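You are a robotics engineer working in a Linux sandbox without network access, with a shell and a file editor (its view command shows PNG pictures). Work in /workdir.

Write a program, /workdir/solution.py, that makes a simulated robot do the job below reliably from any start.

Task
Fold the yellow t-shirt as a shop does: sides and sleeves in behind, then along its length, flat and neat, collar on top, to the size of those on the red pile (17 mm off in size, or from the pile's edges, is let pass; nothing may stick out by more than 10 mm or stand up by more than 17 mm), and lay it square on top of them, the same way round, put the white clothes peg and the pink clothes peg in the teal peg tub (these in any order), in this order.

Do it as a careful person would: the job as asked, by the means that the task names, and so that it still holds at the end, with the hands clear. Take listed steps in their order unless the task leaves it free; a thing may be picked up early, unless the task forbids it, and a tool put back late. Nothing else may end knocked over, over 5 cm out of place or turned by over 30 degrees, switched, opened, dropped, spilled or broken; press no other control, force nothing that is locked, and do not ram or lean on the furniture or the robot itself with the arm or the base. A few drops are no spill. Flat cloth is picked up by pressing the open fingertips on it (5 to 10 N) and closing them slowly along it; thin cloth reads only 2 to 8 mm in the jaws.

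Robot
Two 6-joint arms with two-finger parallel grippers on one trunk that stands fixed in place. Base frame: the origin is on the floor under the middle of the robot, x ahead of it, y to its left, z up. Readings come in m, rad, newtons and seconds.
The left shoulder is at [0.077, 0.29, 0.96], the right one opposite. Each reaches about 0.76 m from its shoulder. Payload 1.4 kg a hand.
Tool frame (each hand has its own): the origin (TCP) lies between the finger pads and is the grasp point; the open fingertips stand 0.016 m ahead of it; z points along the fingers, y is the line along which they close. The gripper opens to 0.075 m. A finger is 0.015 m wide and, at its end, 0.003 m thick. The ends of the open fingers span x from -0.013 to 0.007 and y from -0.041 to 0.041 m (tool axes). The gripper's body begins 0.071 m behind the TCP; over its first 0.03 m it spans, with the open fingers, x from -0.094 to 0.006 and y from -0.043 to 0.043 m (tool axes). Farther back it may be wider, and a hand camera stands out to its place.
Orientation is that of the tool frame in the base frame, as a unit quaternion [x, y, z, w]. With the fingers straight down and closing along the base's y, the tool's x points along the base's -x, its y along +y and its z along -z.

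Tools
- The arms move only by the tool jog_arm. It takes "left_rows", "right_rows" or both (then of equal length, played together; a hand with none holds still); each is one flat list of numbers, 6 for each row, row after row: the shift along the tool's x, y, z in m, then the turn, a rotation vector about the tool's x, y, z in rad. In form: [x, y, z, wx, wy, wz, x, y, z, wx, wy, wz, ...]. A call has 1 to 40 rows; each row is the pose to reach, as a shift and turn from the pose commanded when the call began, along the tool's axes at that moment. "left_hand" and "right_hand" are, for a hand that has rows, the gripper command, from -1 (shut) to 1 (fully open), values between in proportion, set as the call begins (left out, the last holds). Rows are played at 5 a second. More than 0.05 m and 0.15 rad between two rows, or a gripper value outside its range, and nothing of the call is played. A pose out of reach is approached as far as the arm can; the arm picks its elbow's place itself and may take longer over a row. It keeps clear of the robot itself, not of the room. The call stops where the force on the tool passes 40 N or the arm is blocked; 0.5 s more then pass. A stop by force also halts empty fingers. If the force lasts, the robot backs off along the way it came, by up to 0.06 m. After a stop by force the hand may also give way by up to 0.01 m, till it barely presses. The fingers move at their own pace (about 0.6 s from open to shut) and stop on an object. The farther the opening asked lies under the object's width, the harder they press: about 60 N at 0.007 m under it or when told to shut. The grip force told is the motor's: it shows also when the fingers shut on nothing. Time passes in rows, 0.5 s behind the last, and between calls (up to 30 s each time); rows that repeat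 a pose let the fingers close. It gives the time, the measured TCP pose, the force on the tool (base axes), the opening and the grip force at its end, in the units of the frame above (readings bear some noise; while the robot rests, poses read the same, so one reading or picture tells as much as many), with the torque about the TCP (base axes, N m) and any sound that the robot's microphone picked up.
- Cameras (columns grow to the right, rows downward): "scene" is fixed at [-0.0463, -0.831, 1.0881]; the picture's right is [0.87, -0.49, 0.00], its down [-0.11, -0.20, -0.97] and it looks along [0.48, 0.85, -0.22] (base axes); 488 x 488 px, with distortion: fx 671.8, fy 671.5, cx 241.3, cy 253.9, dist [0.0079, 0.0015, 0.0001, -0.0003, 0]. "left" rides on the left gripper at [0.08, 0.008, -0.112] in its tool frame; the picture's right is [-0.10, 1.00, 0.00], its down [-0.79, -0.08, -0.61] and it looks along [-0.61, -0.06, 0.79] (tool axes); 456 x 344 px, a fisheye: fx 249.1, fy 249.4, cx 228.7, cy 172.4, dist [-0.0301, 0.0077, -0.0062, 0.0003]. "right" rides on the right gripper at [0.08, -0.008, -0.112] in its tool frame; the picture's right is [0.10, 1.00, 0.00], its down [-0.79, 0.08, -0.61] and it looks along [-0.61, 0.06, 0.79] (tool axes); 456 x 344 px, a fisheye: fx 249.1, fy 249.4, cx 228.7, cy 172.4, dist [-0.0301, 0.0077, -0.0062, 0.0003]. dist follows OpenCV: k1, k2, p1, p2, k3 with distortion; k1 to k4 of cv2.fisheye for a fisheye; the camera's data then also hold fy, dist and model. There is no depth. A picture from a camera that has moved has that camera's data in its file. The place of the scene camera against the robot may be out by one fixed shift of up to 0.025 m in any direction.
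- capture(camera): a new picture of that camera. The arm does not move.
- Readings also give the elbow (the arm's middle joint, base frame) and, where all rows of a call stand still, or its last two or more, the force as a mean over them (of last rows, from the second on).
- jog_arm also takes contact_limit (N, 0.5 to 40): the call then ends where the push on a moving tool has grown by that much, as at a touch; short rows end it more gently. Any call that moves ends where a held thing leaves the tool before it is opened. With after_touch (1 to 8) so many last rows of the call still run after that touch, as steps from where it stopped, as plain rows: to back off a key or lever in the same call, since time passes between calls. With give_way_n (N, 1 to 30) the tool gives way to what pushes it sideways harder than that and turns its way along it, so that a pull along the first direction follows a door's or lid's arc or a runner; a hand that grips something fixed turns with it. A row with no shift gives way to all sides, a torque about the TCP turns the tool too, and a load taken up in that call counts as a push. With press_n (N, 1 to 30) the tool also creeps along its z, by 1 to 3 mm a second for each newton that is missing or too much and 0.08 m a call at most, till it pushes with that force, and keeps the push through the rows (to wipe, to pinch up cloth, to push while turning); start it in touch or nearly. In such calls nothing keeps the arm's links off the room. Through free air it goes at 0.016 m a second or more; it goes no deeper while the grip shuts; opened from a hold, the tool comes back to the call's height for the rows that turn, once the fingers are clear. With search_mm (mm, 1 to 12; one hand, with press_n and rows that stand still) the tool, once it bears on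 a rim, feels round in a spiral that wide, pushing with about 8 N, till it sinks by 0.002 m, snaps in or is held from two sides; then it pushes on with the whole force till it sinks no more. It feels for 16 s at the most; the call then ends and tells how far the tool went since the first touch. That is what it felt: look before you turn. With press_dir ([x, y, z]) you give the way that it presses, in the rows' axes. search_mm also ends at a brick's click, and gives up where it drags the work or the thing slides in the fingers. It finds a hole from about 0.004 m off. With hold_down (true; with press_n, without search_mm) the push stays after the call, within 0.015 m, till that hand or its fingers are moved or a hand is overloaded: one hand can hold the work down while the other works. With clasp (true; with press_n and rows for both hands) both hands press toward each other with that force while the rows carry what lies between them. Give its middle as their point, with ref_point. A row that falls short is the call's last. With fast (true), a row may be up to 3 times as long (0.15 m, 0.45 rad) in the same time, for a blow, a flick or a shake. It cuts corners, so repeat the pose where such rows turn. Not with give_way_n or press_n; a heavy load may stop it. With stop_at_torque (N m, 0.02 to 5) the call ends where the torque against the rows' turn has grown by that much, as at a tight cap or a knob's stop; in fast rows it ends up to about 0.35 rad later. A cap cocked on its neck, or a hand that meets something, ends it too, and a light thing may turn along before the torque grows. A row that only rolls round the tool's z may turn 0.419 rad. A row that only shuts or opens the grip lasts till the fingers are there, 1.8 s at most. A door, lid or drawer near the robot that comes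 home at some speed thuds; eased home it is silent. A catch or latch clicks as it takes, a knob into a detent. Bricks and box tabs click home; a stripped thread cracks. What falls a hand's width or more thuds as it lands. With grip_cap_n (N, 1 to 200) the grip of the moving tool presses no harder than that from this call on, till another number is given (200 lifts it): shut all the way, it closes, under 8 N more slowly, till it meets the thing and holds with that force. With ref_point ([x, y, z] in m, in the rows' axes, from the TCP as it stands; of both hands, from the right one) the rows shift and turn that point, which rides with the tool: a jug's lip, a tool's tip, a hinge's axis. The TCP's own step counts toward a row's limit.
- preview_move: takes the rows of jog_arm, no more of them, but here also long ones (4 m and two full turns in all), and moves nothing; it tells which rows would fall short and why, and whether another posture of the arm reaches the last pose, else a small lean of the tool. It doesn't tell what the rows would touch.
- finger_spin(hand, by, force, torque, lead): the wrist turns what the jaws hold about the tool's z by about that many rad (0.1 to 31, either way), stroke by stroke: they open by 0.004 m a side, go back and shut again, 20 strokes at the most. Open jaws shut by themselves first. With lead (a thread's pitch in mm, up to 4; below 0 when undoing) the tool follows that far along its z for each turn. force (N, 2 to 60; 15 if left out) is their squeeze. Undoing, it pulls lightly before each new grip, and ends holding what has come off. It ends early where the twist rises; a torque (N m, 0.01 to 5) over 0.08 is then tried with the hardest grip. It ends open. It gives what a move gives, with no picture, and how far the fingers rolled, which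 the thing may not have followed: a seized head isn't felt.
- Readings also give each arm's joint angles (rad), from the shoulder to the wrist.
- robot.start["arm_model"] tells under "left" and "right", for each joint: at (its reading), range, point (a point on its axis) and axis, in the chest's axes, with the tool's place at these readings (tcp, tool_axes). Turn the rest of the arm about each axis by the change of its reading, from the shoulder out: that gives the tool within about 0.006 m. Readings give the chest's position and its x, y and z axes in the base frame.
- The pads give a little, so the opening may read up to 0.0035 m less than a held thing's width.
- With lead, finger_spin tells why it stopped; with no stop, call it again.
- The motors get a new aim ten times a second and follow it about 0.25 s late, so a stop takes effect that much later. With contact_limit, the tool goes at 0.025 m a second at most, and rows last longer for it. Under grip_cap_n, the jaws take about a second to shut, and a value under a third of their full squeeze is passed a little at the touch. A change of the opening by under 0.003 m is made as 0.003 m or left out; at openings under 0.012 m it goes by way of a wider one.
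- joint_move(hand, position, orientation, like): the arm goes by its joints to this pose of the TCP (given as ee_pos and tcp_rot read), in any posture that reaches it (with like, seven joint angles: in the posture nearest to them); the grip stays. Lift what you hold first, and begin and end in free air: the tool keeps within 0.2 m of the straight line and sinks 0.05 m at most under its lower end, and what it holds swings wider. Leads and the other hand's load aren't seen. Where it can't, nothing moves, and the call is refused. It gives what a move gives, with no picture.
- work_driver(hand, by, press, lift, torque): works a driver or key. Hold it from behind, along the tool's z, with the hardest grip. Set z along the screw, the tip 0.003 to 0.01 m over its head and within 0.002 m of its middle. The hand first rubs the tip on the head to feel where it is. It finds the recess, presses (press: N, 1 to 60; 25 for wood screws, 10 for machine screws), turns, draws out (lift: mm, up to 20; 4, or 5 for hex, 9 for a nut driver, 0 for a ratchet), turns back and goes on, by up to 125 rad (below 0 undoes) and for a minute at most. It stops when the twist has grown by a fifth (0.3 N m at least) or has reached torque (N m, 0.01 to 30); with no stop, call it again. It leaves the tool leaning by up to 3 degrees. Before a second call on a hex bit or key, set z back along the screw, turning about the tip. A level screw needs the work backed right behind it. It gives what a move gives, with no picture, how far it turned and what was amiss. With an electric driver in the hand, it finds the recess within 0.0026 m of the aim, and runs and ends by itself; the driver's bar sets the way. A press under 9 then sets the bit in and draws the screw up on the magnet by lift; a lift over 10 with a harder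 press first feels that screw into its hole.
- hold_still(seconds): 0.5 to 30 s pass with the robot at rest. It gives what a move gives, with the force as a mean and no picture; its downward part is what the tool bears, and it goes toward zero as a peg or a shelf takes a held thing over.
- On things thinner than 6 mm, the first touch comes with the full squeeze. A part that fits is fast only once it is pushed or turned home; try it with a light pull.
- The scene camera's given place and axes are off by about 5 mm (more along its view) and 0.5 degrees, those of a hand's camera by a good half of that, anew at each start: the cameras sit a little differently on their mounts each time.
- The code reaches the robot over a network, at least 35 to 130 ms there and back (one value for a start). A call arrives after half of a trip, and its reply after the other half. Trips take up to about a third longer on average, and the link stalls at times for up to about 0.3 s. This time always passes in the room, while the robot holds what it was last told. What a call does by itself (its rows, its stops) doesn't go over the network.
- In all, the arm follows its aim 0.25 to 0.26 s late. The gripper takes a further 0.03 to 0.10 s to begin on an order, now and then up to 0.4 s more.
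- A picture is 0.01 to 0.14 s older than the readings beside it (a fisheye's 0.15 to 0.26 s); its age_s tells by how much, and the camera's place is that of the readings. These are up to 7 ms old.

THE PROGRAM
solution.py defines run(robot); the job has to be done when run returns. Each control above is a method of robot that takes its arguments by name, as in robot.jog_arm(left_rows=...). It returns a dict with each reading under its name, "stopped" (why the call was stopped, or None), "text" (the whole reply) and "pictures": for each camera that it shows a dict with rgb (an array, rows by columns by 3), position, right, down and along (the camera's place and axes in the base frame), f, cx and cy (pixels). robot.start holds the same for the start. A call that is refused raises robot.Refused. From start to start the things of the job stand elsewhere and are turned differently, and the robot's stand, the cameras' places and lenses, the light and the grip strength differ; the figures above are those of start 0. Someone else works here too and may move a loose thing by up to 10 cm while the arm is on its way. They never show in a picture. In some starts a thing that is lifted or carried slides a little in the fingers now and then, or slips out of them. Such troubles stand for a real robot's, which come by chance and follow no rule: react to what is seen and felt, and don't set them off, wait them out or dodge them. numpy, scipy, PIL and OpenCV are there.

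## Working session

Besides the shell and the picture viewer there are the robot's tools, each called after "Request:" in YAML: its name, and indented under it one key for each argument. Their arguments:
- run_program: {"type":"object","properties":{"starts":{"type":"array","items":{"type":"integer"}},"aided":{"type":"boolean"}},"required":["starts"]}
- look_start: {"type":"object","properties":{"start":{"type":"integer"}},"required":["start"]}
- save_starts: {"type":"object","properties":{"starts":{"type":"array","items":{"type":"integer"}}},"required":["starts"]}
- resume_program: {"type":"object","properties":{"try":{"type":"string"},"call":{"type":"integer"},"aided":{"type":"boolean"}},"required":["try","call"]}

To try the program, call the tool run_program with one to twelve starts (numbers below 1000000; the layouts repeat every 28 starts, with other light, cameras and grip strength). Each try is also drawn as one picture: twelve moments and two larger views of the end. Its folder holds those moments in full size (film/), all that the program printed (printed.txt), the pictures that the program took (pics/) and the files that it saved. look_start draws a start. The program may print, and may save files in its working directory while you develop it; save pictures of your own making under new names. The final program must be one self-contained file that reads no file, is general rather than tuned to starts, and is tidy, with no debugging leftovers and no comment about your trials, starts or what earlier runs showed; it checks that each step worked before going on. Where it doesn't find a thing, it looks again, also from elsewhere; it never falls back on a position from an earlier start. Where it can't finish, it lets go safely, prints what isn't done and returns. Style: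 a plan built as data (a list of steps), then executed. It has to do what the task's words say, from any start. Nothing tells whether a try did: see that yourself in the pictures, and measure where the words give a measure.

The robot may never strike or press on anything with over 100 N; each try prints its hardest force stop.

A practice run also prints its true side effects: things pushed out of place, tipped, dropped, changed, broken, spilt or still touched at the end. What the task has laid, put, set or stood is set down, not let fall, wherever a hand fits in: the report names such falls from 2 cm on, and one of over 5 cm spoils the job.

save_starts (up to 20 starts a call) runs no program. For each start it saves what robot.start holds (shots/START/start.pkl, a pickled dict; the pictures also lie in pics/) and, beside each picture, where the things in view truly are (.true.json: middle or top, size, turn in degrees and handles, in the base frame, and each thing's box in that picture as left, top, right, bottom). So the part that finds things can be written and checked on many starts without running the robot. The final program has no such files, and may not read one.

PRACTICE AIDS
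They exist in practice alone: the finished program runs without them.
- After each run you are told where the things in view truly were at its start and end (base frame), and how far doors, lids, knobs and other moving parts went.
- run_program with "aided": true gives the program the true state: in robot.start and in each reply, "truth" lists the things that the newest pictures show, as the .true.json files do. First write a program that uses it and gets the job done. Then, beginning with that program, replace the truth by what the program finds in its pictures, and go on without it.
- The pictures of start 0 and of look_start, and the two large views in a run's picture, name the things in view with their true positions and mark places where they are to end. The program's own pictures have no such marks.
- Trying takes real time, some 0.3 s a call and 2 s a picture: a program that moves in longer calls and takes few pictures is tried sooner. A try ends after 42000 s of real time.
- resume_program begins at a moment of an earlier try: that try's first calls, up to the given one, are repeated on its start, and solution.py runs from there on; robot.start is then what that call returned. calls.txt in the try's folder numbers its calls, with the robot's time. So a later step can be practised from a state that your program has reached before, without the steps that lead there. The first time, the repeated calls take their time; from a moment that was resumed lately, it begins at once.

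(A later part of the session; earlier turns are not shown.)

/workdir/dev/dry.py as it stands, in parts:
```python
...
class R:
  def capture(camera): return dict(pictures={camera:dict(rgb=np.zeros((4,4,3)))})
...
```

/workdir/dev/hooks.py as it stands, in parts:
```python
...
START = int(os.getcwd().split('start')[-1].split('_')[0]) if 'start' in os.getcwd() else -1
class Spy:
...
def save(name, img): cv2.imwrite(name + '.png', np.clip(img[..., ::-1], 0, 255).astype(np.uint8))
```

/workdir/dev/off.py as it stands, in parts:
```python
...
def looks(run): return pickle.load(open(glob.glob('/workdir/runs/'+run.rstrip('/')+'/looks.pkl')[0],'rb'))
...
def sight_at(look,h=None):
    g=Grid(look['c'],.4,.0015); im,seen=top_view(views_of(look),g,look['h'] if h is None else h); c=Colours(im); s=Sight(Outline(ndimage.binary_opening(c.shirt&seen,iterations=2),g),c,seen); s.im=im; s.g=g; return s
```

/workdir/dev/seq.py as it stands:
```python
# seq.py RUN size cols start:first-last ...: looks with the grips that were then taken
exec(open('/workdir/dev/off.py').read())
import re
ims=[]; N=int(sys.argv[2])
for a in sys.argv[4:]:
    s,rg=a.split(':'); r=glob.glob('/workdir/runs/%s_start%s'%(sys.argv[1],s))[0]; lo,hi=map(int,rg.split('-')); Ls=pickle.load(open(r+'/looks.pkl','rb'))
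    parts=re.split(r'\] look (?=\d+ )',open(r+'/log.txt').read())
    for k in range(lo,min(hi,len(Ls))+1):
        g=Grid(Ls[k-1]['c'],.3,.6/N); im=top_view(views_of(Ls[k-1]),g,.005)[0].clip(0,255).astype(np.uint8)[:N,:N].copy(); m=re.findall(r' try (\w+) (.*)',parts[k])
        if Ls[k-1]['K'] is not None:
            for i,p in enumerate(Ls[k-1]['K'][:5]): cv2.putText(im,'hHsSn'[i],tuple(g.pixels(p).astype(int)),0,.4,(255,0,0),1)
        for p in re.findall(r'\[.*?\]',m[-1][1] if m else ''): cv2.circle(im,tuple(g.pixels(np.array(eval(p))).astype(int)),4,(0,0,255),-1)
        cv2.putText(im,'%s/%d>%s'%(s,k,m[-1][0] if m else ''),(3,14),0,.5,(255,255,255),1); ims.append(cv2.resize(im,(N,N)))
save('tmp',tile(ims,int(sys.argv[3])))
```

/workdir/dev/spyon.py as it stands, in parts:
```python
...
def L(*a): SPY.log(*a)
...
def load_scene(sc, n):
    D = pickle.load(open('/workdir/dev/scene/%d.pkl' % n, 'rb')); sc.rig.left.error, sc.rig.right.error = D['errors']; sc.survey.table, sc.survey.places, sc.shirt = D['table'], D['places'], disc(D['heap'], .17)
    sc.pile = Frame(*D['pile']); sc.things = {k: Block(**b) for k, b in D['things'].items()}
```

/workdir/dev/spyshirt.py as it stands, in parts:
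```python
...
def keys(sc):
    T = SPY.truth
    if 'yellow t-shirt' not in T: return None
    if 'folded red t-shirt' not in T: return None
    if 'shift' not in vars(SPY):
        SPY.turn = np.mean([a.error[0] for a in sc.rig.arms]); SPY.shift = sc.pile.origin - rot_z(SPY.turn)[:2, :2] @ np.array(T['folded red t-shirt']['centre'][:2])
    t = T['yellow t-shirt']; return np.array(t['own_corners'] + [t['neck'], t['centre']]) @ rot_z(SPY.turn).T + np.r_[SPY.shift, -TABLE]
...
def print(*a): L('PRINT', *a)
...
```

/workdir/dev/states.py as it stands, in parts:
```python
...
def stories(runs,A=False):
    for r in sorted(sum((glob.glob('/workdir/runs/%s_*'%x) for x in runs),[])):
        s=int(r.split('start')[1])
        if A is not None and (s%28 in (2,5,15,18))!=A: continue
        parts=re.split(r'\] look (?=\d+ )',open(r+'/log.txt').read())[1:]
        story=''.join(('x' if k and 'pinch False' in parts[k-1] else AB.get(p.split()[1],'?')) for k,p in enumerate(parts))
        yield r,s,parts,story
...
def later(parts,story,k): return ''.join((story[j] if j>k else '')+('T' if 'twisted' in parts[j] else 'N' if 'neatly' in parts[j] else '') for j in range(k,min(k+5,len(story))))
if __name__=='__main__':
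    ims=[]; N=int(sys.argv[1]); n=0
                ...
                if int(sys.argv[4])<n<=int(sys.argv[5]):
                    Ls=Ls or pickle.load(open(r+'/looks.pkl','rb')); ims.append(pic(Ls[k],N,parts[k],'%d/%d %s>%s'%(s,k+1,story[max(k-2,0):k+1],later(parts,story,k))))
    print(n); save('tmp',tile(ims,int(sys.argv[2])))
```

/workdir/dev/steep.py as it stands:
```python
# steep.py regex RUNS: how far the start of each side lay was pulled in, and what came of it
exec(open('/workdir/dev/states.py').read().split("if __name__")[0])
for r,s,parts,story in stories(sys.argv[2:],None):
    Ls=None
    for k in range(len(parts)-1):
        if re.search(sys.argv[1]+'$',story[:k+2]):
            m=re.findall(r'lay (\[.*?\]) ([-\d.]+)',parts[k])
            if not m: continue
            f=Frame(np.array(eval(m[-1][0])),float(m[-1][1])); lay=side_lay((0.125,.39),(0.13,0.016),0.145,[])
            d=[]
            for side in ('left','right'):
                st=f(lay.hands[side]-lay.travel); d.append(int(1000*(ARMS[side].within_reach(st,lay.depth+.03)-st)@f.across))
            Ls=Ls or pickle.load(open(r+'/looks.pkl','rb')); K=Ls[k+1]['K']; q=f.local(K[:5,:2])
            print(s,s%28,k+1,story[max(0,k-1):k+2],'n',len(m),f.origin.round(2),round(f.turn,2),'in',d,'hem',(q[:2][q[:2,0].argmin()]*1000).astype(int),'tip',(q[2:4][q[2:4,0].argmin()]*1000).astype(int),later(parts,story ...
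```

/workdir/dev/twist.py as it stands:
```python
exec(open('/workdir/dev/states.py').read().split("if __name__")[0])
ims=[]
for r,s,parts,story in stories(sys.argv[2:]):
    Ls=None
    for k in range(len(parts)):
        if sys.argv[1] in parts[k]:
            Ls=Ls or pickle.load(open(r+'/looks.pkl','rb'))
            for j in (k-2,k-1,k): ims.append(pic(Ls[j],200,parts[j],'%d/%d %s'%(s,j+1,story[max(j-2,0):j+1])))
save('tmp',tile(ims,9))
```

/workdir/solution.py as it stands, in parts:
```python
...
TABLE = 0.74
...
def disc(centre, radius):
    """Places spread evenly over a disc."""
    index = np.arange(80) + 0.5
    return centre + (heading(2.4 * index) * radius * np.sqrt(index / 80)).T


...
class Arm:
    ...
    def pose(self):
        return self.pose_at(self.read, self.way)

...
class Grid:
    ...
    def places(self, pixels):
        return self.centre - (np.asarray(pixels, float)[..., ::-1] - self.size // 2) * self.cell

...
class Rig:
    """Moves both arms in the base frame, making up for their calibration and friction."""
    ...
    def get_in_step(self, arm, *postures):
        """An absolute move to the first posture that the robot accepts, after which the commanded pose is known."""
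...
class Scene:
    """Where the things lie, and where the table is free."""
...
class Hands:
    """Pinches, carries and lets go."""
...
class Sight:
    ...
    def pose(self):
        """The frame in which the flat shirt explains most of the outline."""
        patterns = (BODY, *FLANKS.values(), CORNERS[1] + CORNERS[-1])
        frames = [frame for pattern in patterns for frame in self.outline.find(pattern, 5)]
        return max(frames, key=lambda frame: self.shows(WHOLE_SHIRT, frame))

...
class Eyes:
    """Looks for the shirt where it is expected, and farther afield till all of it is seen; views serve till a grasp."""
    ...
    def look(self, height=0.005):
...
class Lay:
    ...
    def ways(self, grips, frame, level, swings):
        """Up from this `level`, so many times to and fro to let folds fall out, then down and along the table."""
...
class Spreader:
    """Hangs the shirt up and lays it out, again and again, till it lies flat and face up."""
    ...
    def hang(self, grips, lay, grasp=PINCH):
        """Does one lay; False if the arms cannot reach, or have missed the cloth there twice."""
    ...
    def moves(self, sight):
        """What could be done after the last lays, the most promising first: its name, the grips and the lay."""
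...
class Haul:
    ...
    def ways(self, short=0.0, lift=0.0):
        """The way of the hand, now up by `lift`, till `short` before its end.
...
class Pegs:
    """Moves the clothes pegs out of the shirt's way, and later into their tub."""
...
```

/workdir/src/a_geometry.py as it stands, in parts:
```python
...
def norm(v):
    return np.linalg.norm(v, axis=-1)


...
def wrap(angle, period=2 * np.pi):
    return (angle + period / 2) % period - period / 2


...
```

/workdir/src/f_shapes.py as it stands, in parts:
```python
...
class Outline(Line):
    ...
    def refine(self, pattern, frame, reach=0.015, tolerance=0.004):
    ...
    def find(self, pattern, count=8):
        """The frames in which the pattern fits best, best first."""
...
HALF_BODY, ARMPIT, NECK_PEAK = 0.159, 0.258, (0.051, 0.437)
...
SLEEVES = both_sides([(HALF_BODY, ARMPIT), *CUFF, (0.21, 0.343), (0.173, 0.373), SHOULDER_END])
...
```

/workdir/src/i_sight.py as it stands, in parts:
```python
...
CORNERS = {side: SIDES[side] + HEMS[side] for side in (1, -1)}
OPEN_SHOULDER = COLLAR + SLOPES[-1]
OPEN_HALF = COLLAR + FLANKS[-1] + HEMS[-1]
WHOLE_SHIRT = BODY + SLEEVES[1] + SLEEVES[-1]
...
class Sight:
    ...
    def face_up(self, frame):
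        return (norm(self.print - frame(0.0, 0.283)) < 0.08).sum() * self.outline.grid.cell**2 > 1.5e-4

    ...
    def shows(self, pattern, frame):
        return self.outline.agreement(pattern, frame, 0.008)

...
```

```bash
cd /workdir && cat > dev/opens.py <<'E'
exec(open('/workdir/dev/states.py').read().split("if __name__")[0])
for r,s,parts,story in stories(sys.argv[2:],None):
    Ls=None
    for k in range(len(parts)):
        if re.search(sys.argv[1]+'$',story[:k+1]):
            Ls=Ls or pickle.load(open(r+'/looks.pkl','rb')); S=sight_at(Ls[k])
            yokes = [S.outline.refine(OPEN_SHOULDER, frame, 0.008) for pattern in (OPEN_SHOULDER + SLEEVES[-1], OPEN_HALF) for frame in S.outline.find(pattern, 5)]
            yoke = max(yokes, key=lambda frame: S.shows(OPEN_SHOULDER, frame) + 2 * S.shows(WHOLE_SHIRT, frame)); o=[]
            for hem in S.outline.find(CORNERS[-1], 16):
                if abs(wrap(hem.turn - yoke.turn)) < 0.4 and norm(hem(-0.11, 0.25) - yoke(-0.11, 0.25)) < 0.05: o.append((round(float(norm(hem(-HALF_BODY, 0.0) - yoke(-0.21, 0.343))),3),round(float(S.shows(CORNERS[-1], hem)),2)))
            print(s,k+1,story[max(0,k-2):k+1],'up' if S.face_up(yoke) else 'dn',round(float(S.shows(OPEN_SHOULDER,yoke)),2),o[:2],later(parts,story,k))
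E
python3 dev/opens.py 'hsr?' 055 056 2>&1 | tail -32; cat src/k_fold.py
```

```text
240 5 Ehs dn 0.98 [(0.365, 0.96), (0.365, 0.96)] sF22
240 22 Ehs dn 0.95 [(0.36, 0.95), (0.36, 0.95)] sF22
246 5 Ehs dn 0.97 [(0.351, 0.91), (0.351, 0.91)] sF22
253 5 Ehs dn 0.95 [(0.364, 0.79), (0.366, 0.79)] sF22
253 26 Ehs dn 0.97 [(0.352, 0.97), (0.352, 0.97)] sF22
254 5 Ehs dn 0.98 [(0.377, 0.53)] eEeE
302 5 Ehs dn 0.88 [(0.354, 0.98), (0.354, 0.98)] seeE
309 5 Ehs dn 0.98 [(0.352, 0.65), (0.392, 0.6)] reEs
309 6 hsr dn 0.97 [(0.387, 0.61), (0.39, 0.6)] eEss
309 19 Ehs dn 0.95 [(0.357, 0.86), (0.357, 0.86)] sF22
310 5 Ehs dn 0.96 [(0.302, 0.79), (0.302, 0.79)] reEx
310 6 hsr dn 0.94 [(0.314, 0.82), (0.314, 0.82)] eExs
310 25 Ehs up 0.97 [(0.346, 0.87), (0.346, 0.87)] x
312 5 Ehs dn 0.97 [(0.358, 0.96), (0.358, 0.96)] sF22
312 20 Ehs dn 0.96 [(0.389, 0.69), (0.39, 0.68)] rseE
312 21 hsr dn 0.95 [(0.383, 0.75), (0.383, 0.75)] seEs
313 5 Ehs dn 0.96 [(0.324, 0.78), (0.322, 0.78)] reEs
313 6 hsr dn 0.94 [(0.325, 0.93), (0.325, 0.93)] eEss
315 5 Ehs dn 0.95 [(0.355, 0.9), (0.355, 0.9)] sF22
315 20 Ehs dn 0.8 [(0.339, 0.98), (0.339, 0.98)] ssF2
319 6 xhs dn 0.94 [(0.359, 0.98), (0.359, 0.98)] sF22
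320 5 Ehs dn 0.97 [] reEs
320 6 hsr dn 0.97 [] eEss
320 17 Ehs dn 0.97 [(0.373, 0.7), (0.371, 0.7)] rsF2
320 18 hsr dn 0.96 [(0.356, 0.76), (0.356, 0.76)] sF22
323 11 Ehs up 0.95 [(0.31, 0.93), (0.31, 0.93)] reeE
323 12 hsr up 0.96 [(0.306, 0.81), (0.306, 0.81)] eeEe
# ---------------------------------------------------------------- folding

STRIP_WIDTH, HEM_WIDTH = 0.17, 0.154
LANDING, DRIFT = {1: 0.31, -1: 0.297}, 0.01
SLEEVE_ROOT, SLEEVE_SLANT = np.array([-0.085, 0.413]), -0.7
OFF_SIZE, STICKING_OUT, STANDING_UP, FLAT_PACKET = 0.017, 0.01, 0.017, 0.026
PATIENCE = 6000.0
STRIP_AREA = list(itertools.product(np.linspace(-0.14, 0.13, 6), np.linspace(-0.03, 0.47, 10)))


class Strip:
    """The shirt with its sides `folded` in: its frame, at the middle of the hem, and its width along its length."""

    def __init__(self, outline, frame, folded):
        for _ in range(2):
            x, y = frame.local(outline.points).T
            facing = (outline.normals @ frame.axes.T)[:, 0] * (abs(y - 0.2) < 0.18)
            slant, middle = np.mean([np.polyfit(y[side * facing > 0.7], x[side * facing > 0.7] - side * STRIP_WIDTH / 2, 1)
                                     for side in folded], 0)
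            frame = Frame(frame(middle, np.median(y[(abs(x - middle) < 0.07) & (y < 0.2)])), frame.turn - slant)
        self.frame, self.points = frame, frame.local(outline.points)
        x, y = self.points.T
        self.length = y.max()
        self.sides = np.array([[pick(x[abs(y - share * self.length) < 0.015]) for pick in (min, max)]
                               for share in np.linspace(0.08, 0.85, 6)])
        self.widths = np.diff(self.sides)[:, 0]
        self.collar = frame.local(outline.find(COLLAR)[0](HALF_COLLAR[-1]))

    def farthest(self, *outward):
        return self.points[(self.points @ outward).argmax()]


class Folder:
    """Folds the spread shirt."""

    def __init__(self, rig, scene, hands, eyes, spreader):
        self.rig, self.scene, self.hands, self.eyes, self.spreader = rig, scene, hands, eyes, spreader
        self.frame = self.packet = None

    def take(self, options, grasp):
        """Takes hold of the cloth for the first of the ways that can be followed."""
        course = self.hands.plan(options, grasp)
        if course is None:
            raise Trouble("the shirt is out of reach")
        if not self.hands.take(course):
            raise Miss("the fingers did not get hold of the shirt")
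        return course

    def move(self, options, grasp=PINCH):
        course = self.take(options, grasp)
        held = self.hands.follow(course)
        self.hands.set_down(course)
        if not held:
            raise Trouble("the shirt slipped out of the fingers")
        return course

    def strip(self, *folded):
        strip = Strip(self.eyes.look(0.008).outline, self.frame, folded)
        self.frame = self.spreader.strip = strip.frame
        return strip

    def fold_first_side(self):
        """Hangs the shirt by the line of the fold and lays it face down, the side on top."""
        sight = self.eyes.look()
        open_side = sight.open_side()
        grips = open_side and dict(zip(self.rig.arms, sight.line_grips(open_side, (HALF_BODY - HEM_FLAP, FOLD_LINE))))
        if not grips or not any(self.spreader.hang(grips, folding_lay(taut(*grips.values())), grasp)
                                for grasp in (WIDE_PINCH, PINCH)):
            self.spreader.shunned.append(self.spreader.laid)
            raise Trouble("the line of the first fold is out of reach")
        if not self.first_side_neat():
            self.spreader.done.append("twist")
            raise Trouble("the first side is not folded neatly")

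    def first_side_neat(self):
        sight = self.eyes.look()
        self.frame = sight.outline.find(OPEN_HALF)[0]
        if sight.shows(OPEN_HALF, self.frame) < 0.65 or sight.face_up(self.frame):
            return False
        strip = self.strip(1)
        askew = max(abs(strip.collar[0]), abs(strip.sides[:3] - (-HALF_BODY, STRIP_WIDTH / 2)).max())
        return askew < 0.02 and strip.farthest(-1.0, 0.1)[0] < -0.213

    def turn_in(self, held, goal, closing, rise):
        """Turns the held point over the second fold, on a low arc."""
        frame = self.frame
        arc = ((0, -0.003, 0.8), (0.03, 0.015, 0.8), (0.3, rise, 0.6), (0.7, rise, 0.3), (1, 0.005 + 0.3 * rise, 0.15))
        stations = [station(frame(held + (goal - held) * share), height, frame.turn + closing * (1 - 2 * share), 0.3,
                            -share, tilt) for share, height, tilt in arc]
        self.move(ways_through({arm: stations}, 0.02) for arm in self.rig.arms)

    def fold_second_side(self):
        held = self.strip(1).farthest(-1.0, -1.0) + (0.024, 0.012)
        self.turn_in(held, (STRIP_WIDTH - 2 * HEM_WIDTH - held[0], held[1] + 0.006), 0.0, 0.035)

    def fold_second_sleeve(self):
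        """The hem has drawn the sleeve inward; laid at its own slant, it draws that pleat out again."""
        tip = self.strip(1).farthest(-1.0, 0.1)
        goal = SLEEVE_ROOT + norm(tip - SLEEVE_ROOT) * heading(SLEEVE_SLANT)
        self.turn_in(tip + (PINCH_DEPTH, 0.0), goal - (PINCH_DEPTH, 0.0), 0.6, 0.07)
        self.scene.shirt = self.frame(STRIP_AREA)
        if abs(self.strip(-1, 1).widths - STRIP_WIDTH).max() > 0.028:
            raise Trouble("the second side is not folded neatly")

    @staticmethod
    def collar_ways(strip, near, tow, slant):
        frame, stations = strip.frame, {}
        for arm, side, first in ((near.partner, -1, 1), (near, 1, slant)):
            x, top = strip.farthest(0.85 * side, 0.5) + 0.03 * heading(-ALONG - 0.7 * side)
            end = tow + LANDING[side] - top
            arc = ((top, -0.003, first, 0, 0.8), (top + 0.015, 0.02, first, 0, 0.8), (top + tow - 0.01, 0.07, 1, 0, 0.8),
                   (top + tow - 0.04, 0.09, 0.6, 0, 0.8), (tow + 0.235, 0.09, -0.4, -0.3, 0.8),
                   (end + 0.07, 0.07, -1, -0.7, 0.5), (end, 0.024, -1, -1.0, 0.25))
            stations[arm] = [station(frame(x + DRIFT * max(-askew, 0), y), height, frame.turn - ALONG - 0.7 * side * askew,
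                                     0.25, lean, tilt) for y, height, askew, lean, tilt in arc]
        return ways_through(stations, np.array([20, 22, 20, 25, 25, 18]) / 1000)

    def fold_length(self):
        """Draws the strip straight by its shoulders and turns them over onto the hem."""
        strip, frame = self.strip(-1, 1), self.frame
        options = (self.collar_ways(strip, near, tow, slant) for near in self.rig.arms[::-1] for slant in (1, 2)
                   for tow in np.arange(0.11, 0.38, 0.02) if near.spare_reach(frame(0.08, tow - 0.04), 0.03) > 0.03)
        course = self.move(options, WIDE_PINCH)
        self.spreader.strip = None
        shoulders = np.mean([way.places[-1, :2] for way in course.ways], 0)
        self.measure(Frame(shoulders + 0.06 * frame.up, frame.turn + np.pi), 0.0)

    def leeway(self):
        """The share of the tolerances that may be used: a margin is kept while there is time to fold the shirt anew."""
        return np.interp(self.rig.time / PATIENCE, (0.3, 0.7, 1.0), (0.88, 1.0, 1.25))

    def measure(self, expected, height):
        self.scene.shirt = disc(expected.origin, 0.19)
        sight = self.eyes.look(height + 0.015)
        packet = self.packet = Packet(sight.outline, expected.turn)
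        if abs(packet.size - FOLDED).max() > 0.025 or packet.bulge > (self.leeway() + 0.5) * STICKING_OUT:
            raise Trouble("the folded shirt is not of the pile's size")
        if (norm(sight.print - packet.frame(0.0, -0.035)) < 0.045).sum() * sight.outline.grid.cell**2 < 6e-4:
            raise Trouble("the front of the folded shirt does not lie on top")
        return packet
```

```bash
cd /workdir && python3 dev/twist.py neatly 056 2>&1 | tail -3
```

```text
(no output)
```

View /workdir/pics/tmp.png

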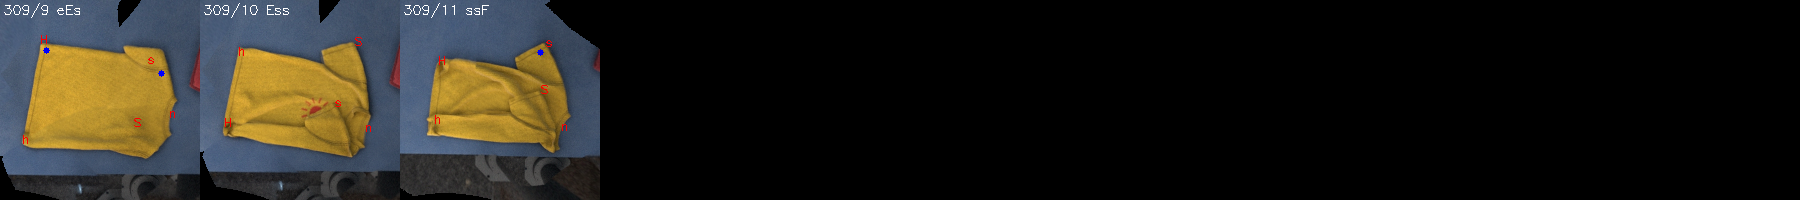

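```bash
cd /workdir && python3 dev/seq.py 056 200 9 310:9-14 310:19-27 313:8-11 313:16-19 313:23-26 2>&1 | tail -3; grep -n "PRINT\|stop\|!!" runs/056_start310/log.txt | cut -c1-150 | head -30
```

```text
113:[1949|538|c323] PRINT fold in the first side: the first side is not folded neatly
163:[2972|755|c438]    !! jog_arm ['heard: thud']
166:[3018|796|c468] PRINT spread the shirt: the pink peg is not to be seen
186:[3330|873|c509] PRINT fold in the first side: the first side is not folded neatly
218:[4090|1002|c566]    !! jog_arm ['stopped in row 37 (right hand): the force on the tool passed its limit at 40 N (the readings are from after the s
230:[4184|1034|c588] PRINT fold in the first side: the fingers did not get hold of the shirt
233:[4192|1044|c595] PRINT fold in the first side: the line of the first fold is out of reach
254:[4342|1080|c611] PRINT wall
```

View /workdir/pics/tmp.png

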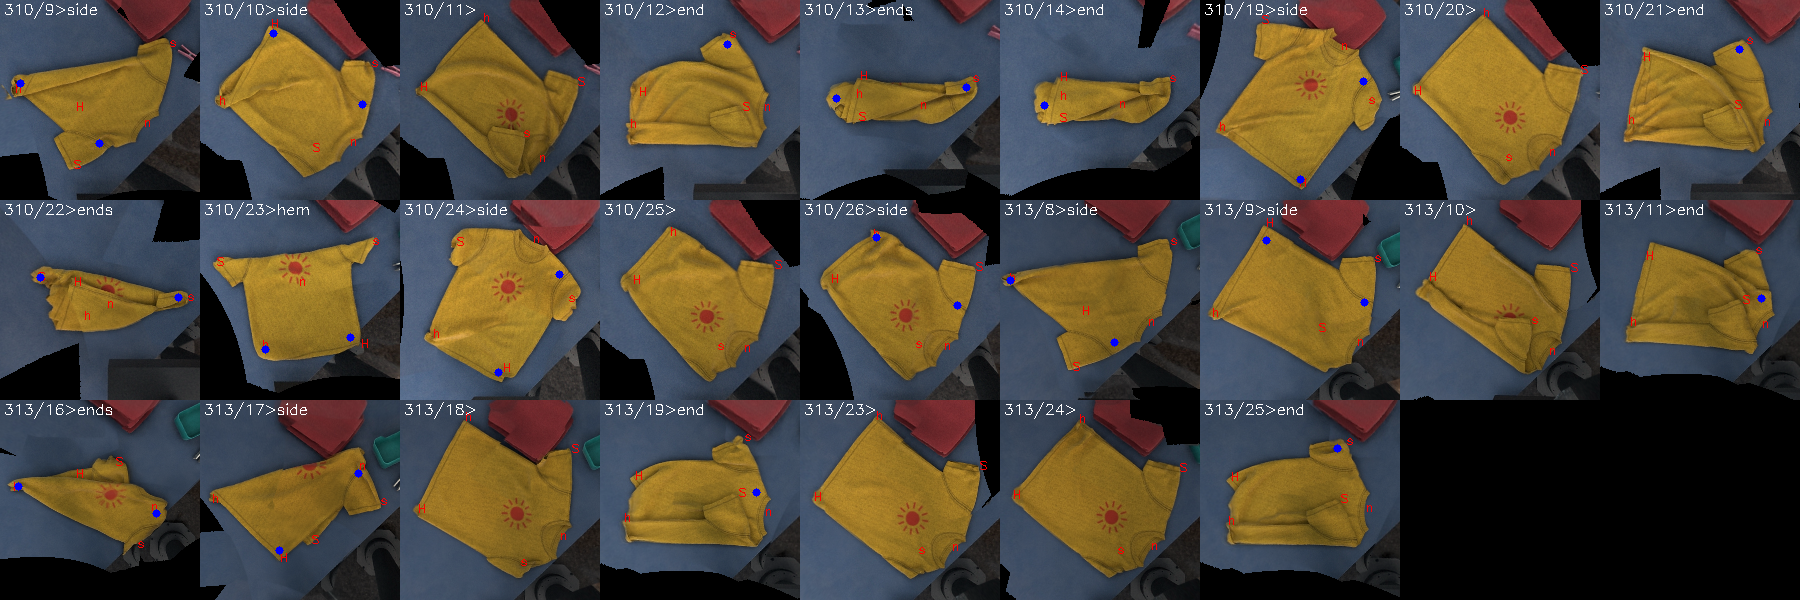

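```bash
cd /workdir && sed -i 's/lay=side_lay((0.125,.39),(0.13,0.016),0.145,\[\])/lay=folding_lay(.39) if story[k+1]=="F" else side_lay((0.125,.39),(0.13,0.016),0.145,[])/' dev/steep.py && python3 dev/steep.py 'F' 055 056 2>&1 | sort -k2,2n | cut -c1-120 | tail -52; grep -n "def within_reach" -B12 -A8 src/a_geometry.py
```

```text
253 1 27 ssF n 1 [0.44 0.51] 3.04 in [0, 0] hem [-124    3] tip [-205  338] 22L
253 1 6 ssF n 1 [0.44 0.51] 3.04 in [0, 0] hem [-98   1] tip [-208  319] 22LP
309 1 10 ssF n 1 [0.44 0.51] 3.04 in [0, 0] hem [-113   18] tip [-199  336] NeEeE
309 1 20 ssF n 1 [0.44 0.51] 3.04 in [0, 0] hem [-113   -2] tip [-222  325] 22LP
282 2 24 EsF n 1 [0.36 0.64] 3.04 in [0, 7] hem [-134   -9] tip [-235  322] 22LP
310 2 11 ssF n 1 [0.36 0.64] 3.04 in [0, 7] hem [-44  23] tip [-244  278] Nexxe
310 2 20 xsF n 1 [0.36 0.64] 3.04 in [0, 7] hem [-149   35] tip [-231  340] NeEhs
312 4 25 EsF n 1 [0.44 0.48] 3.04 in [0, 0] hem [-138    0] tip [-225  338] 22LP
312 4 6 ssF n 1 [0.44 0.48] 3.04 in [0, 0] hem [-123    2] tip [-218  315] 22LP
313 5 10 ssF n 1 [0.38 0.68] 3.04 in [0, 29] hem [-159   42] tip [-210  368] NeEeE
313 5 18 EsF n 1 [0.38 0.68] 3.04 in [0, 29] hem [-83  17] tip [-232  335] NeEsr
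313 5 24 rxF n 1 [0.38 0.68] 3.04 in [0, 29] hem [-80  -9] tip [-224  324] N
314 6 10 ssF n 1 [0.48 0.42] 3.12 in [0, 31] hem [-69  -3] tip [-226  284] 22xx
314 6 24 ssF n 1 [0.48 0.42] 3.12 in [0, 31] hem [-110    7] tip [-218  333] 22Le
314 6 4 EsF n 1 [0.48 0.42] 3.12 in [0, 31] hem [-124   10] tip [-230  344] 20ss
315 7 22 ssF n 1 [0.44 0.48] 3.04 in [0, 0] hem [-96 -10] tip [-223  294] 22LP
315 7 6 ssF n 1 [0.44 0.48] 3.04 in [0, 0] hem [-125   -2] tip [-231  324] 22LP
319 11 19 ssF n 1 [0.32 0.51] 3.2 in [0, 0] hem [-149    6] tip [-225  344] 22LP
319 11 7 ssF n 1 [0.32 0.51] 3.2 in [0, 0] hem [-94  31] tip [-236  329] 22LP
320 12 19 rsF n 1 [0.42 0.54] 3.04 in [0, 1] hem [-109    4] tip [-219  325] 22LP
240 16 23 ssF n 1 [0.36 0.5 ] 3.12 in [0, 0] hem [-150   20] tip [-220  355] 22Le
240 16 6 ssF n 1 [0.36 0.5 ] 3.12 in [0, 0] hem [-143   14] tip [-212  347] 22LP
246 22 18 ssF n 1 [0.48 0.48] 3.04 in [0, 12] hem [-128    0] tip [-223  339] 22Le
246 22 29 ssF n 1 [0.48 0.48] 3.04 in [0, 12] hem [-104   -5] tip [-225  306] 22LP
246 22 6 ssF n 1 [0.48 0.48] 3.04 in [0, 12] hem [-133    9] tip [-227  335] 22LP
304 24 18 EsF n 1 [0.44 0.42] 3.12 in [0, 1] hem [-119    6] tip [-210  337] 22LP
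304 24 7 ssF n 1 [0.44 0.42] 3.12 in [0, 1] hem [-125    8] tip [-223  331] 22LP
211-    def distance(self, p):
212-        return norm(np.asarray(p)[..., :2] - self.base[:2])
213-
214-    def spare_reach(self, places, height):
215-        """Roughly how much farther the fingertips could go."""
216-        return 0.77 - np.hypot(self.distance(places) - SHOULDER, (TABLE + height - self.base[2]) * 1.1)
217-
218-    def spare_pinch(self, places, closing, twist):
219-        """The same with both fingertips on the table, closing within `twist` of a direction."""
220-        askew = abs(wrap(closing - self.bearing(places) - np.pi / 2, np.pi))
221-        return 0.52 + 0.13 * np.cos(np.maximum(askew - twist, 0)) - self.distance(places)
222-
223:    def within_reach(self, place, height):
224-        return place + unit(self.base[:2] - place) * max(0.015 - self.spare_reach(place, height), 0)
225-
226-    def rest_joints(self):
227-        return np.array([0.65 * self.sign, -0.3, 1.5, 1.4, 0.0, 0.0])
228-
229-
```

```bash
cd /workdir && ls -t dev/*.py | head -70 | xargs -n1 basename | tr '\n' ' '; echo; cat dev/spyon.py | cut -c1-260; cat dev/build.sh; grep -n "look \| try \| lay \|pinch" runs/056_start320/log.txt | head -24 | cut -c1-140
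```

```text
steep.py opens.py long.py spyshirt.py states.py chain.py retry.py flipplan.py flips.py twist.py seq.py path.py lever.py fitfilter.py watch.py dry.py packs.py cachehaul.py fithaul.py holds.py pilemove.py hauls.py mock2.py mock.py lays.py endset.py spans.py redout.py overlay.py lean.py corner.py endside.py after.py roll.py first.py x20.py prof2.py prof.py x19.py endgame.py tips.py sleeves.py lenplan.py geo.py len.py held.py pleat.py ends.py corners.py policy.py ds.py off.py fit2.py grips.py fitclimb.py hooks.py spyon.py why.py raw.py folds.py e7.py e6.py e5.py e4.py res.py e3.py e2.py sheet.py e1.py rows.py 
SPY = None
# why(course): which constraint is worst
def why(c):
    q=np.hstack([t+np.array([a.joint_error(x) for x in t]) for a,t in c.tracks.items()]); m=abs(c.strains(q)[0])
    names=[]
    for a in c.arms: names+=[a.side[0]+':'+n for n in ['px','py','pz']+['gap%d'%i for i in range(1,10)]+['floor']+['j%d'%i for i in range(6)]+['level','lean','elbow']]
    names+=['arm%d'%i for i in range(16)]
    o=np.argsort(-m.max(0))[:3]
    return ' '.join('%s@%d=%.0f'%(names[k],m[:,k].argmax(),m[:,k].max()) for k in o)
def L(*a): SPY.log(*a)
def watch(cls, name, tell):
    old = getattr(cls, name)
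    def new(self, *a, **k):
        r = old(self, *a, **k); tell(self, r, *a, **k); return r
    setattr(cls, name, new)
def pack(V): return [(v.arm.side, cv2.imencode('.jpg', v.rgb[..., ::-1], [1, 97, cv2.IMWRITE_JPEG_SAMPLING_FACTOR, cv2.IMWRITE_JPEG_SAMPLING_FACTOR_444])[1], v.position, v.axes, v.shut, v.q, v.way) for v in V]
def mm(arms): return [round(a.width * 1000, 1) for a in arms]
watch(Course, '__init__', lambda s, r, *a: (s.grasp or not s.sound) and L('  course', ''.join(a.side[0] for a in s.arms), s.length, round(s.cost), round(s.fault, 1), why(s) * bool(s.fault > 3)))
watch(Hands, 'take', lambda s, r, c, *a: L('  pinch', r, mm(c.arms), [((a.pose()[0] - w.places[HOLD_ROW]) * 1000).round().tolist() for a, w in zip(c.arms, c.ways)]))
watch(Hands, 'follow', lambda s, r, c, *a: L('  follow', r, mm(c.arms), [((a.pose()[0] - w.places[-1]) * 1000).round().tolist() for a, w in zip(c.arms, c.ways)]))
_lg = Hands.let_go
def let_go(s, arms, *o): L('  open from', mm(arms)); _lg(s, arms, *o)
Hands.let_go = let_go
watch(Rig, 'recover', lambda s, r, a: L('  RECOVER', a.side))
watch(Scene, 'locate', lambda s, r, n: L('  at', n, r.centre, round(r.turn, 2)))
def keep_scene(sc):
    sv = sc.survey; pickle.dump(dict(errors=[a.error for a in sc.rig.arms], table=sv.table, places=sv.places, heap=sc.shirt.mean(0), pile=(sc.pile.origin, sc.pile.turn), things={k: vars(b) for k, b in sc.things.items()}), open('/workdir/dev/scene/%d.pkl' % STA
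def load_scene(sc, n):
    D = pickle.load(open('/workdir/dev/scene/%d.pkl' % n, 'rb')); sc.rig.left.error, sc.rig.right.error = D['errors']; sc.survey.table, sc.survey.places, sc.shirt = D['table'], D['places'], disc(D['heap'], .17)
    sc.pile = Frame(*D['pile']); sc.things = {k: Block(**b) for k, b in D['things'].items()}
#!/bin/bash
# usage: build.sh extra files ; smoke-tests up to the first robot call
cd /workdir; cat src/[a-y]_*.py dev/hooks.py "$@" > solution.py; mkdir -p /tmp/sm_start0; cd /tmp/sm_start0
python3 - <<'P'
import runpy,pickle
class R:
    start=pickle.load(open('/workdir/shots/0/start.pkl','rb')); Refused=KeyError
    def __getattr__(s,n): print('smoke ok',n); raise SystemExit
runpy.run_path('/workdir/solution.py')['run'](R())
print(open('log.txt').read()[-900:])
P
10:[108|122|c109]   pinch True [18.1] [[-0.0, 2.0, 2.0]]
17:[123|142|c124]   pinch True [18.1] [[0.0, -1.0, 0.0]]
23:[136|157|c136] look 1 the_shirt 0.034 [0.49, 0.247] h73
25:[136|157|c136]  try end [0.588, 0.197]
26:[139|157|c136]   lay [0.325, -0.012] 4.24
28:[174|169|c142]   pinch True [2.9] [[7.0, 1.0, 3.0]]
31:[338|192|c152] look 2 end 0.055 [0.438, 0.176] h39
33:[338|192|c152]  try ends [0.343, -0.022] [0.56, 0.317]
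34:[341|192|c152]   lay [0.675, 0.088] 0.16
36:[388|203|c158]   pinch True [2.3, 2.1] [[-7.0, -6.0, 0.0], [5.0, 1.0, -1.0]]
39:[510|228|c171] look 3 ends 0.1 [0.489, 0.245] h27
41:[510|228|c171]  try hem [0.402, 0.079] [0.32, 0.337]
42:[513|228|c171]   lay [0.425, 0.475] 2.08
44:[515|232|c172]   lay [0.412, 0.475] 2.24
46:[552|240|c177]   pinch True [2.5, 2.3] [[-7.0, -10.0, -2.0], [-5.0, 2.0, 2.0]]
49:[683|265|c188] look 4 hem 0.127 [0.526, 0.306] h36
51:[684|265|c188]  try side [0.675, 0.221] [0.529, 0.528]
52:[684|265|c188]  try side [0.675, 0.221] [0.524, 0.517]
53:[684|265|c188]  try side [0.717, 0.256] [0.529, 0.528]
54:[684|265|c188]  try side [0.522, 0.116] [0.325, 0.383]
55:[685|265|c188]   lay [0.525, 0.525] 2.88
57:[720|276|c194]   pinch True [2.7, 1.9] [[1.0, -11.0, -2.0], [-5.0, 1.0, 1.0]]
60:[810|297|c204] look 5 side 0.124 [0.507, 0.292] h28
62:[811|297|c204]  try retake [0.352, 0.189] [0.437, 0.515]
```

```bash
cd /workdir && cat src/c_motion.py
```

```text
# ---------------------------------------------------------------- motion

class Rig:
    """Moves both arms in the base frame, making up for their calibration and friction."""

    def __init__(self, robot):
        self.robot, self.time = robot, 0.0
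        self.left, self.right = Arm("left", robot.start), Arm("right", robot.start)
        self.arms = self.right.partner, self.left.partner = [self.left, self.right]
        self.outlooks = {arm: self.make_outlooks(arm) for arm in self.arms}

    def call(self, control, **arguments):
        """Calls a control and notes its readings; False if the robot refused or broke off."""
        try:
            reply = getattr(self.robot, control)(**arguments)
        except self.robot.Refused:
            return False
        self.time = reply["time_s"]
        for arm in self.arms:
            arm.update(reply)
        return not reply["stopped"] and "out of reach" not in reply["text"]

    def get_in_step(self, arm, *postures):
        """An absolute move to the first posture that the robot accepts, after which the commanded pose is known."""
        for q in postures:
            p, tool = forward(arm.base, q)
            arm.way = np.sign(q - arm.read)
            if self.call("joint_move", hand=arm.side, position=(p - TIP_AHEAD * tool[:, 2]).tolist(),
                         orientation=Rotation.from_matrix(tool).as_quat().tolist()):
                arm.aim, arm.command, arm.in_step = q.copy(), q.copy(), True
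                return
        raise Trouble(f"the {arm.side} arm is stuck")

    def recover(self, arm):
        """After a call that broke off: up into free air and back in step."""
        p, tool = forward(arm.base, arm.read)
        away = 0.04 * UP * (p[2] < TABLE + 0.12) + 0.02 * unit(forward(arm.base, arm.rest_joints())[0] - p)
        rows = [float(x) for share in (0.7, 1.4) for x in (*(share * tool.T @ away), 0, 0, 0)]
        self.call("jog_arm", **{arm.side + "_rows": rows})
        self.get_in_step(arm, np.clip(arm.read, JOINT_LOW + 0.05, JOINT_HIGH - 0.05), arm.rest_joints())

    @staticmethod
    def commands(arm, track, pushes):
        """Joint commands that lead the track by the friction and press down with the given forces."""
        way, last, out = arm.way, arm.aim, []
        for q, push in zip(track, pushes):
            way = np.clip(way + (q - last) / 0.004, -1, 1)
            points, axes, tool = skeleton(arm.base, q)
            torque = np.cross(axes, points[5] + tool @ TIP - points) @ (-push * UP)
            out.append(q + JOINT_LAG * way + torque / JOINT_STIFFNESS)
            last = q
        return np.clip(out, JOINT_LOW - [0, 0, 0.08, 0.03, 0.03, 0.04], JOINT_HIGH + 0.035), way

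    def play(self, tracks, jaws=None, push=0.0, settle=0):
        """Plays joint tracks of equal length; False if the robot broke them off."""
        count = len(next(iter(tracks.values())))
        plans, ways = {}, {}
        for arm, track in tracks.items():
            commands, ways[arm] = self.commands(arm, track, np.broadcast_to(push, count))
            plans[arm] = [arm.command, *commands, *[commands[-1]] * settle]
        longest, i = 0.0, 1
        while i < len(plans[arm]):
            size = max(self.row_size(a, plan[i - 1], plan[i]) for a, plan in plans.items())
            if size > 2.9:
                for plan in plans.values():
                    plan.insert(i, (plan[i - 1] + plan[i]) / 2)
            else:
                longest, i = max(longest, size), i + 1
        for first in range(1, i, 40):
            call = {"fast": True} if longest > 0.98 else {}
            for arm, plan in plans.items():
                call[arm.side + "_rows"] = self.rows(arm, plan[first - 1], plan[first:first + 40])
                if jaws and arm in jaws:
                    arm.jaw = jaws[arm]
                    call[arm.side + "_hand"] = float(np.clip(2 * arm.jaw / JAW_OPEN - 1, -1, 1))
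            if not self.call("jog_arm", **call):
                for arm in plans:
                    arm.aim, arm.command, arm.in_step = arm.read.copy(), arm.read.copy(), False
                return False
        for arm, plan in plans.items():
            arm.aim, arm.command, arm.way = np.array(tracks[arm][-1]), plan[-1], ways[arm]
        return True

    def allows(self, tracks):
        """Asks the robot whether it would follow these tracks."""
        call = {}
        for arm, track in tracks.items():
            commands = self.commands(arm, track, np.zeros(len(track)))[0]
            call[arm.side + "_rows"] = self.rows(arm, arm.command, commands[::-1 - len(track) // 40][::-1])
        try:
            return "would meet" not in self.robot.preview_move(**call)["text"]
        except self.robot.Refused:
            return True

    @staticmethod
    def rows(arm, origin, commands):
        p0, tool0 = forward(arm.base, origin)
        rows = []
        for q in commands:
            p, tool = forward(arm.base, q)
            rows += [*(tool0.T @ (p - p0 - TIP_AHEAD * (tool[:, 2] - tool0[:, 2]))), *turn_of(tool0.T @ tool)]
        return [float(x) for x in rows]

    def row_size(self, arm, q0, q1):
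        row = self.rows(arm, q0, [q1])
        return max(norm(row[:3]) / 0.05, norm(row[3:]) / 0.15)

    def swing(self, goals, jaws=None, settle=0, floor=0.1):
        """Moves by the joints through free air, keeping the fingertips `floor` above the table on the way."""
        count = int(max(np.ceil(abs((q - arm.aim) * [1, 1, 1, 0.7, 0.7, 0.6]).max() / 0.2) for arm, q in goals.items()))
        count = max(count, 1)
        tracks = {}
        for arm, goal in goals.items():
            tracks[arm] = [arm.aim + (goal - arm.aim) * i / count for i in range(1, count + 1)]
            for q in tracks[arm][:-1]:
                while forward(arm.base, q)[0][2] < TABLE + floor and q[1] > -0.9:
                    q[1] -= 0.03
        if not self.play(tracks, jaws, settle=settle):
            for arm in goals:
                self.recover(arm)

    def grip(self, jaws, rows=3, push=0.0):
        return self.play({arm: [arm.aim] * rows for arm in jaws}, jaws, push)

    def rest(self, *arms):
        goals = {arm: arm.rest_joints() for arm in arms if abs(arm.rest_joints() - arm.aim).max() > 0.02}
        if goals:
            self.swing(goals)

    def snap(self, arm):
        return View(arm, np.array(self.robot.capture(camera=arm.side)["pictures"][arm.side]["rgb"]))

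    def view_from(self, arm, q):
        self.swing({arm: q}, {arm: 0.0}, settle=2)
        if arm.width > 0.004:
            self.grip({arm: 0.0}, 2)
        return self.snap(arm)

    @staticmethod
    def make_outlooks(arm):
        """Postures well above the table to look from, with the camera's place and axes in each."""
        postures = np.random.default_rng(1).uniform([-1.2, -0.5, 0.5, 0.3, -0.8, -1.8], [1.2, 1.3, 2.0, 1.48, 0.8, 1.8],
                                                    (7000, 6))
        kept = []
        for q in postures:
            p, tool = forward(arm.base, q)
            if p[2] > TABLE + 0.17 and 0.22 < p[0] < 0.7 and tool[2, 2] < -0.5 and -0.1 < p[1] * arm.sign < 0.48:
                kept.append((q, p + tool @ arm.mount[0], tool @ arm.mount[1]))
        return [np.array(column) for column in zip(*kept)]

    def outlook_quality(self, arm, points):
        """For each outlook and point, how sharply and how squarely the point is seen past the other arm."""
        _, places, axes = self.outlooks[arm]
        offsets = points - places[:, None]
        at = np.clip(arm.lens.pixels(offsets @ axes), 0, [455, 343]).astype(int)
        clear = ndimage.binary_erosion(clear_pixels(arm.side, True), iterations=6)
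        balls = bodies(arm.partner.base, arm.partner.aim)[3] - places[:, None]
        along = np.maximum(unit(offsets) @ balls.transpose(0, 2, 1), 0)
        hidden = (norm(balls)[:, None]**2 - along**2 < BALLS**2).any(-1)
        return (clear[at[..., 1], at[..., 0]] & ~hidden) * abs(offsets[..., 2])**3 / norm(offsets)**4

    def free_outlooks(self, arm):
        """Parks the other arm unless it holds something, and tells which outlooks can be reached past it."""
        other = arm.partner
        if not other.holding:
            self.rest(other)
        balls = bodies(arm.base, np.linspace(arm.rest_joints(), self.outlooks[arm][0], 3)[1:])[3]
        gaps = norm(balls[..., None, :] - bodies(other.base, other.aim)[3]) - BALLS - BALLS[:, None]
        return gaps.min((0, 2, 3)) > 0.05

    def look_at(self, arm, places, count):
        """`count` views that together show these places on the table best."""
        quality = self.free_outlooks(arm)[:, None] * self.outlook_quality(arm, on_plane(places, 0.0))
        chosen = []
        for _ in range(3 * count):
            chosen = chosen[1:] if len(chosen) == count else chosen
            had = quality[chosen].max(0) if chosen else 0.0
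            chosen.append(np.log(np.maximum(quality, had) + 0.01 * quality + 0.05).sum(1).argmax())
        postures = sorted(self.outlooks[arm][0][chosen], key=lambda q: abs(q - arm.aim).max())
        return [self.view_from(arm, np.clip(q - arm.joint_error(q), JOINT_LOW, JOINT_HIGH)) for q in postures]

    def look_round(self, arm, places, count):
        """Views of these places from `count` different sides, taken as they are asked for."""
        self.rest(arm.partner)
        postures, cameras, _ = self.outlooks[arm]
        merit = np.log(self.outlook_quality(arm, on_plane(places, 0.02)) + 0.05).sum(1)
        for _ in range(count):
            best = merit.argmax()
            merit[norm(cameras - cameras[best]) < 0.09] = -np.inf
            yield self.view_from(arm, np.clip(postures[best] - arm.joint_error(postures[best]), JOINT_LOW, JOINT_HIGH))

    def by_distance(self, place):
        return sorted(self.arms, key=lambda arm: (arm.holding, arm.distance(place)))
```

```bash
cd /workdir && cat dev/x20.py | cut -c1-220; cat dev/hooks.py | cut -c1-220; sed -n '186,190p' runs/056_start320/calls.txt | cut -c1-100
```

```text
# resume: shake off test (only when resumed)
_full = run
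def run(robot):
    global SPY
    if 'arm_model' in robot.start and not robot.start.get('time_s', 1): return _full(robot)
    SPY = Spy(robot); rig = Rig(SPY); sc = Scene(rig); load_scene(sc, START); hands = Hands(rig, sc); n = [0]
    for a in rig.arms: rig.get_in_step(a, a.read.copy())
    def shot(*a): n[0] += 1; save('s%02d' % n[0], np.array(SPY.capture(camera='scene')['pictures']['scene']['rgb'])); L('shot', mm(rig.arms))
    watch(Rig, 'snap', shot); rig.snap(rig.right); rig.grip({rig.right: .075}); rig.snap(rig.right)
    try: hands.shake_off(rig.right)
    except Exception: L(traceback.format_exc()[-500:])
import os, time, pickle, builtins, traceback
START = int(os.getcwd().split('start')[-1].split('_')[0]) if 'start' in os.getcwd() else -1
class Spy:
    def __init__(s, robot):
        s.r = robot; s.start = robot.start; s.Refused = robot.Refused; s.calls = 0
        if 'arm_model' not in s.start or s.start.get('time_s', 1) > 0:
            s.start = robot.hold_still(seconds=.5); s.start['pictures'] = {c: robot.capture(camera=c)['pictures'][c] for c in ('left', 'right')}; s.calls = 3
        s.last = s.start; s.truth = {}; s.t0 = time.time(); s.f = open('log.txt', 'w'); s.see(robot.start)
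    def see(s, r):
        for t in r.get('truth', [])[::-1]:
            if 'centre' in t and not (t['name'].startswith('folded') and t['centre'][2] < .76) and 'brass' not in t['name']:
                o = s.truth.get(t['name']); s.truth[t['name']] = t
                if o and t['name'].endswith(('red t-shirt', 'tub')) and np.linalg.norm(np.subtract(o['centre'], t['centre'])) > .004: s.log('   MOVED', t['name'], o['centre'], t['centre'])
    def log(s, *a):
        builtins.print('[%.0f|%.0f|c%d]' % (time.time() - s.t0, s.last['time_s'], s.calls), *[np.round(x, 4 if isinstance(x, float) else 3).tolist() if isinstance(x, (np.ndarray, float)) else x for x in a], file=s.f, flu
    def __getattr__(s, n):
        def f(**k):
            r = getattr(s.r, n)(**k); s.see(r); s.calls += 1
            if 'time_s' in r:
                s.last = r
                extra = [l for l in r['text'].split('\n') if not l.startswith(('left_', 'right_', 'chest', 'time_s', 'stops so')) and 'joints allow' not in l]
                if extra or r['stopped']: s.log('   !!', n, [e[:150] for e in extra], *[np.round(r[a + q], 2).tolist() for a in ('left', 'right') if a in (r['stopped'] or '') for q in ('_ft_force', '_joint angles')])
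            elif n == 'preview_move' and 'every' not in r['text']: s.log('   ??', r['text'][:170])
            return r
        return f
def save(name, img): cv2.imwrite(name + '.png', np.clip(img[..., ::-1], 0, 255).astype(np.uint8))
186 262.1 s capture
187 265.1 s jog_arm
188 265.1 s capture
189 269.3 s jog_arm
190 269.8 s preview_move
```

```bash
cd /workdir && cat > dev/x21.py <<'E'
# resume: side lay with pictures
def begin(robot):
    global SPY
    SPY = Spy(robot); rig = Rig(SPY); sc = Scene(rig); load_scene(sc, START); hands = Hands(rig, sc); eyes = Eyes(rig, sc)
    for a in rig.arms: rig.get_in_step(a, a.read.copy())
    sc.shirt = disc(np.array([.52, .3]), .25)
    return rig, sc, hands, eyes, Spreader(rig, sc, hands, eyes, Pegs(rig, sc, hands))
N = [0]
def shot(): N[0] += 1; save('s%02d' % N[0], np.array(SPY.capture(camera='scene')['pictures']['scene']['rgb']))
def run(robot):
    rig, sc, hands, eyes, sp = begin(robot)
    old = Hands.follow
    def follow(s, c, row=-1):
        z = c.ways[0].places[:, 2]; top = int(np.where(z > z.max() - .002)[0][-1]); L('top', top, c.length)
        for r in (top - 6, top, top + 2, top + 4, top + 6, top + 9):
            old(s, c, r); shot(); K = keys(sc); L(r, [(a.pose()[0] - (0, 0, TABLE)).round(3).tolist() for a in rig.arms], K[:5])
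        return old(s, c)
    Hands.follow = follow
    try:
        sp.done = ['hem']; sight = eyes.look()
        next(n for n, g, l in sp.moves(sight) if sp.hang(g, l)); eyes.look()
    except Exception: L(traceback.format_exc()[-700:])
E
cat src/[a-y]_*.py dev/hooks.py dev/spyon.py dev/spyshirt.py dev/x21.py > solution.py; python3 -c "import ast;ast.parse(open('solution.py').read())"
```

```text
(no output)
```

Request:
resume_program:
  try: "056_start320"
  call: 188
  aided: true

```text
start 320: the program ran to its end; ended at 310 s after 39 calls; force stops 0; side effects: none; picture: runs/057_start320/film.png
truly, at the start (base frame, m): yellow t-shirt middle [0.492, 0.261, 0.766], its own corners (two of the hem, then the upper outer ends) [[0.511, 0.261, 0.741], [0.46, 0.304, 0.741], [0.427, 0.33, 0.745], [0.579, 0.215, 0.741]], the middle of its top edge [0.453, 0.369, 0.741], 24% lying open; white clothes peg middle [0.396, 0.067, 0.748], turned 21.0 degrees; teal peg tub top [0.37, -0.201, 0.744], turned -126.0 degrees; pink clothes peg middle [0.365, -0.018, 0.748], turned -23.0 degrees; teal peg tub middle [0.37, -0.201, 0.76], turned -126.0 degrees
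truly, at the end (base frame, m): yellow t-shirt middle [0.465, 0.299, 0.755], its own corners (two of the hem, then the upper outer ends) [[0.554, 0.549, 0.745], [0.479, 0.36, 0.741], [0.375, 0.211, 0.743], [0.373, 0.279, 0.743]], the middle of its top edge [0.416, 0.186, 0.778], 38% lying open; white clothes peg middle [0.581, -0.216, 0.748], turned 32.0 degrees; teal peg tub top [0.37, -0.201, 0.744], turned -126.0 degrees; pink clothes peg middle [0.48, -0.224, 0.748], turned -107.0 degrees; brass oil cup middle [0.37, 0.775, 0.758], turned 180.0 degrees; teal peg tub middle [0.37, -0.201, 0.76], turned -126.0 degrees
truly, parts that move: top dark chest of drawers dark drawer slides from 0 (shut) to 313 (open) mm: 0 at the start, 0 to 0 on the way, 0 at the end
```

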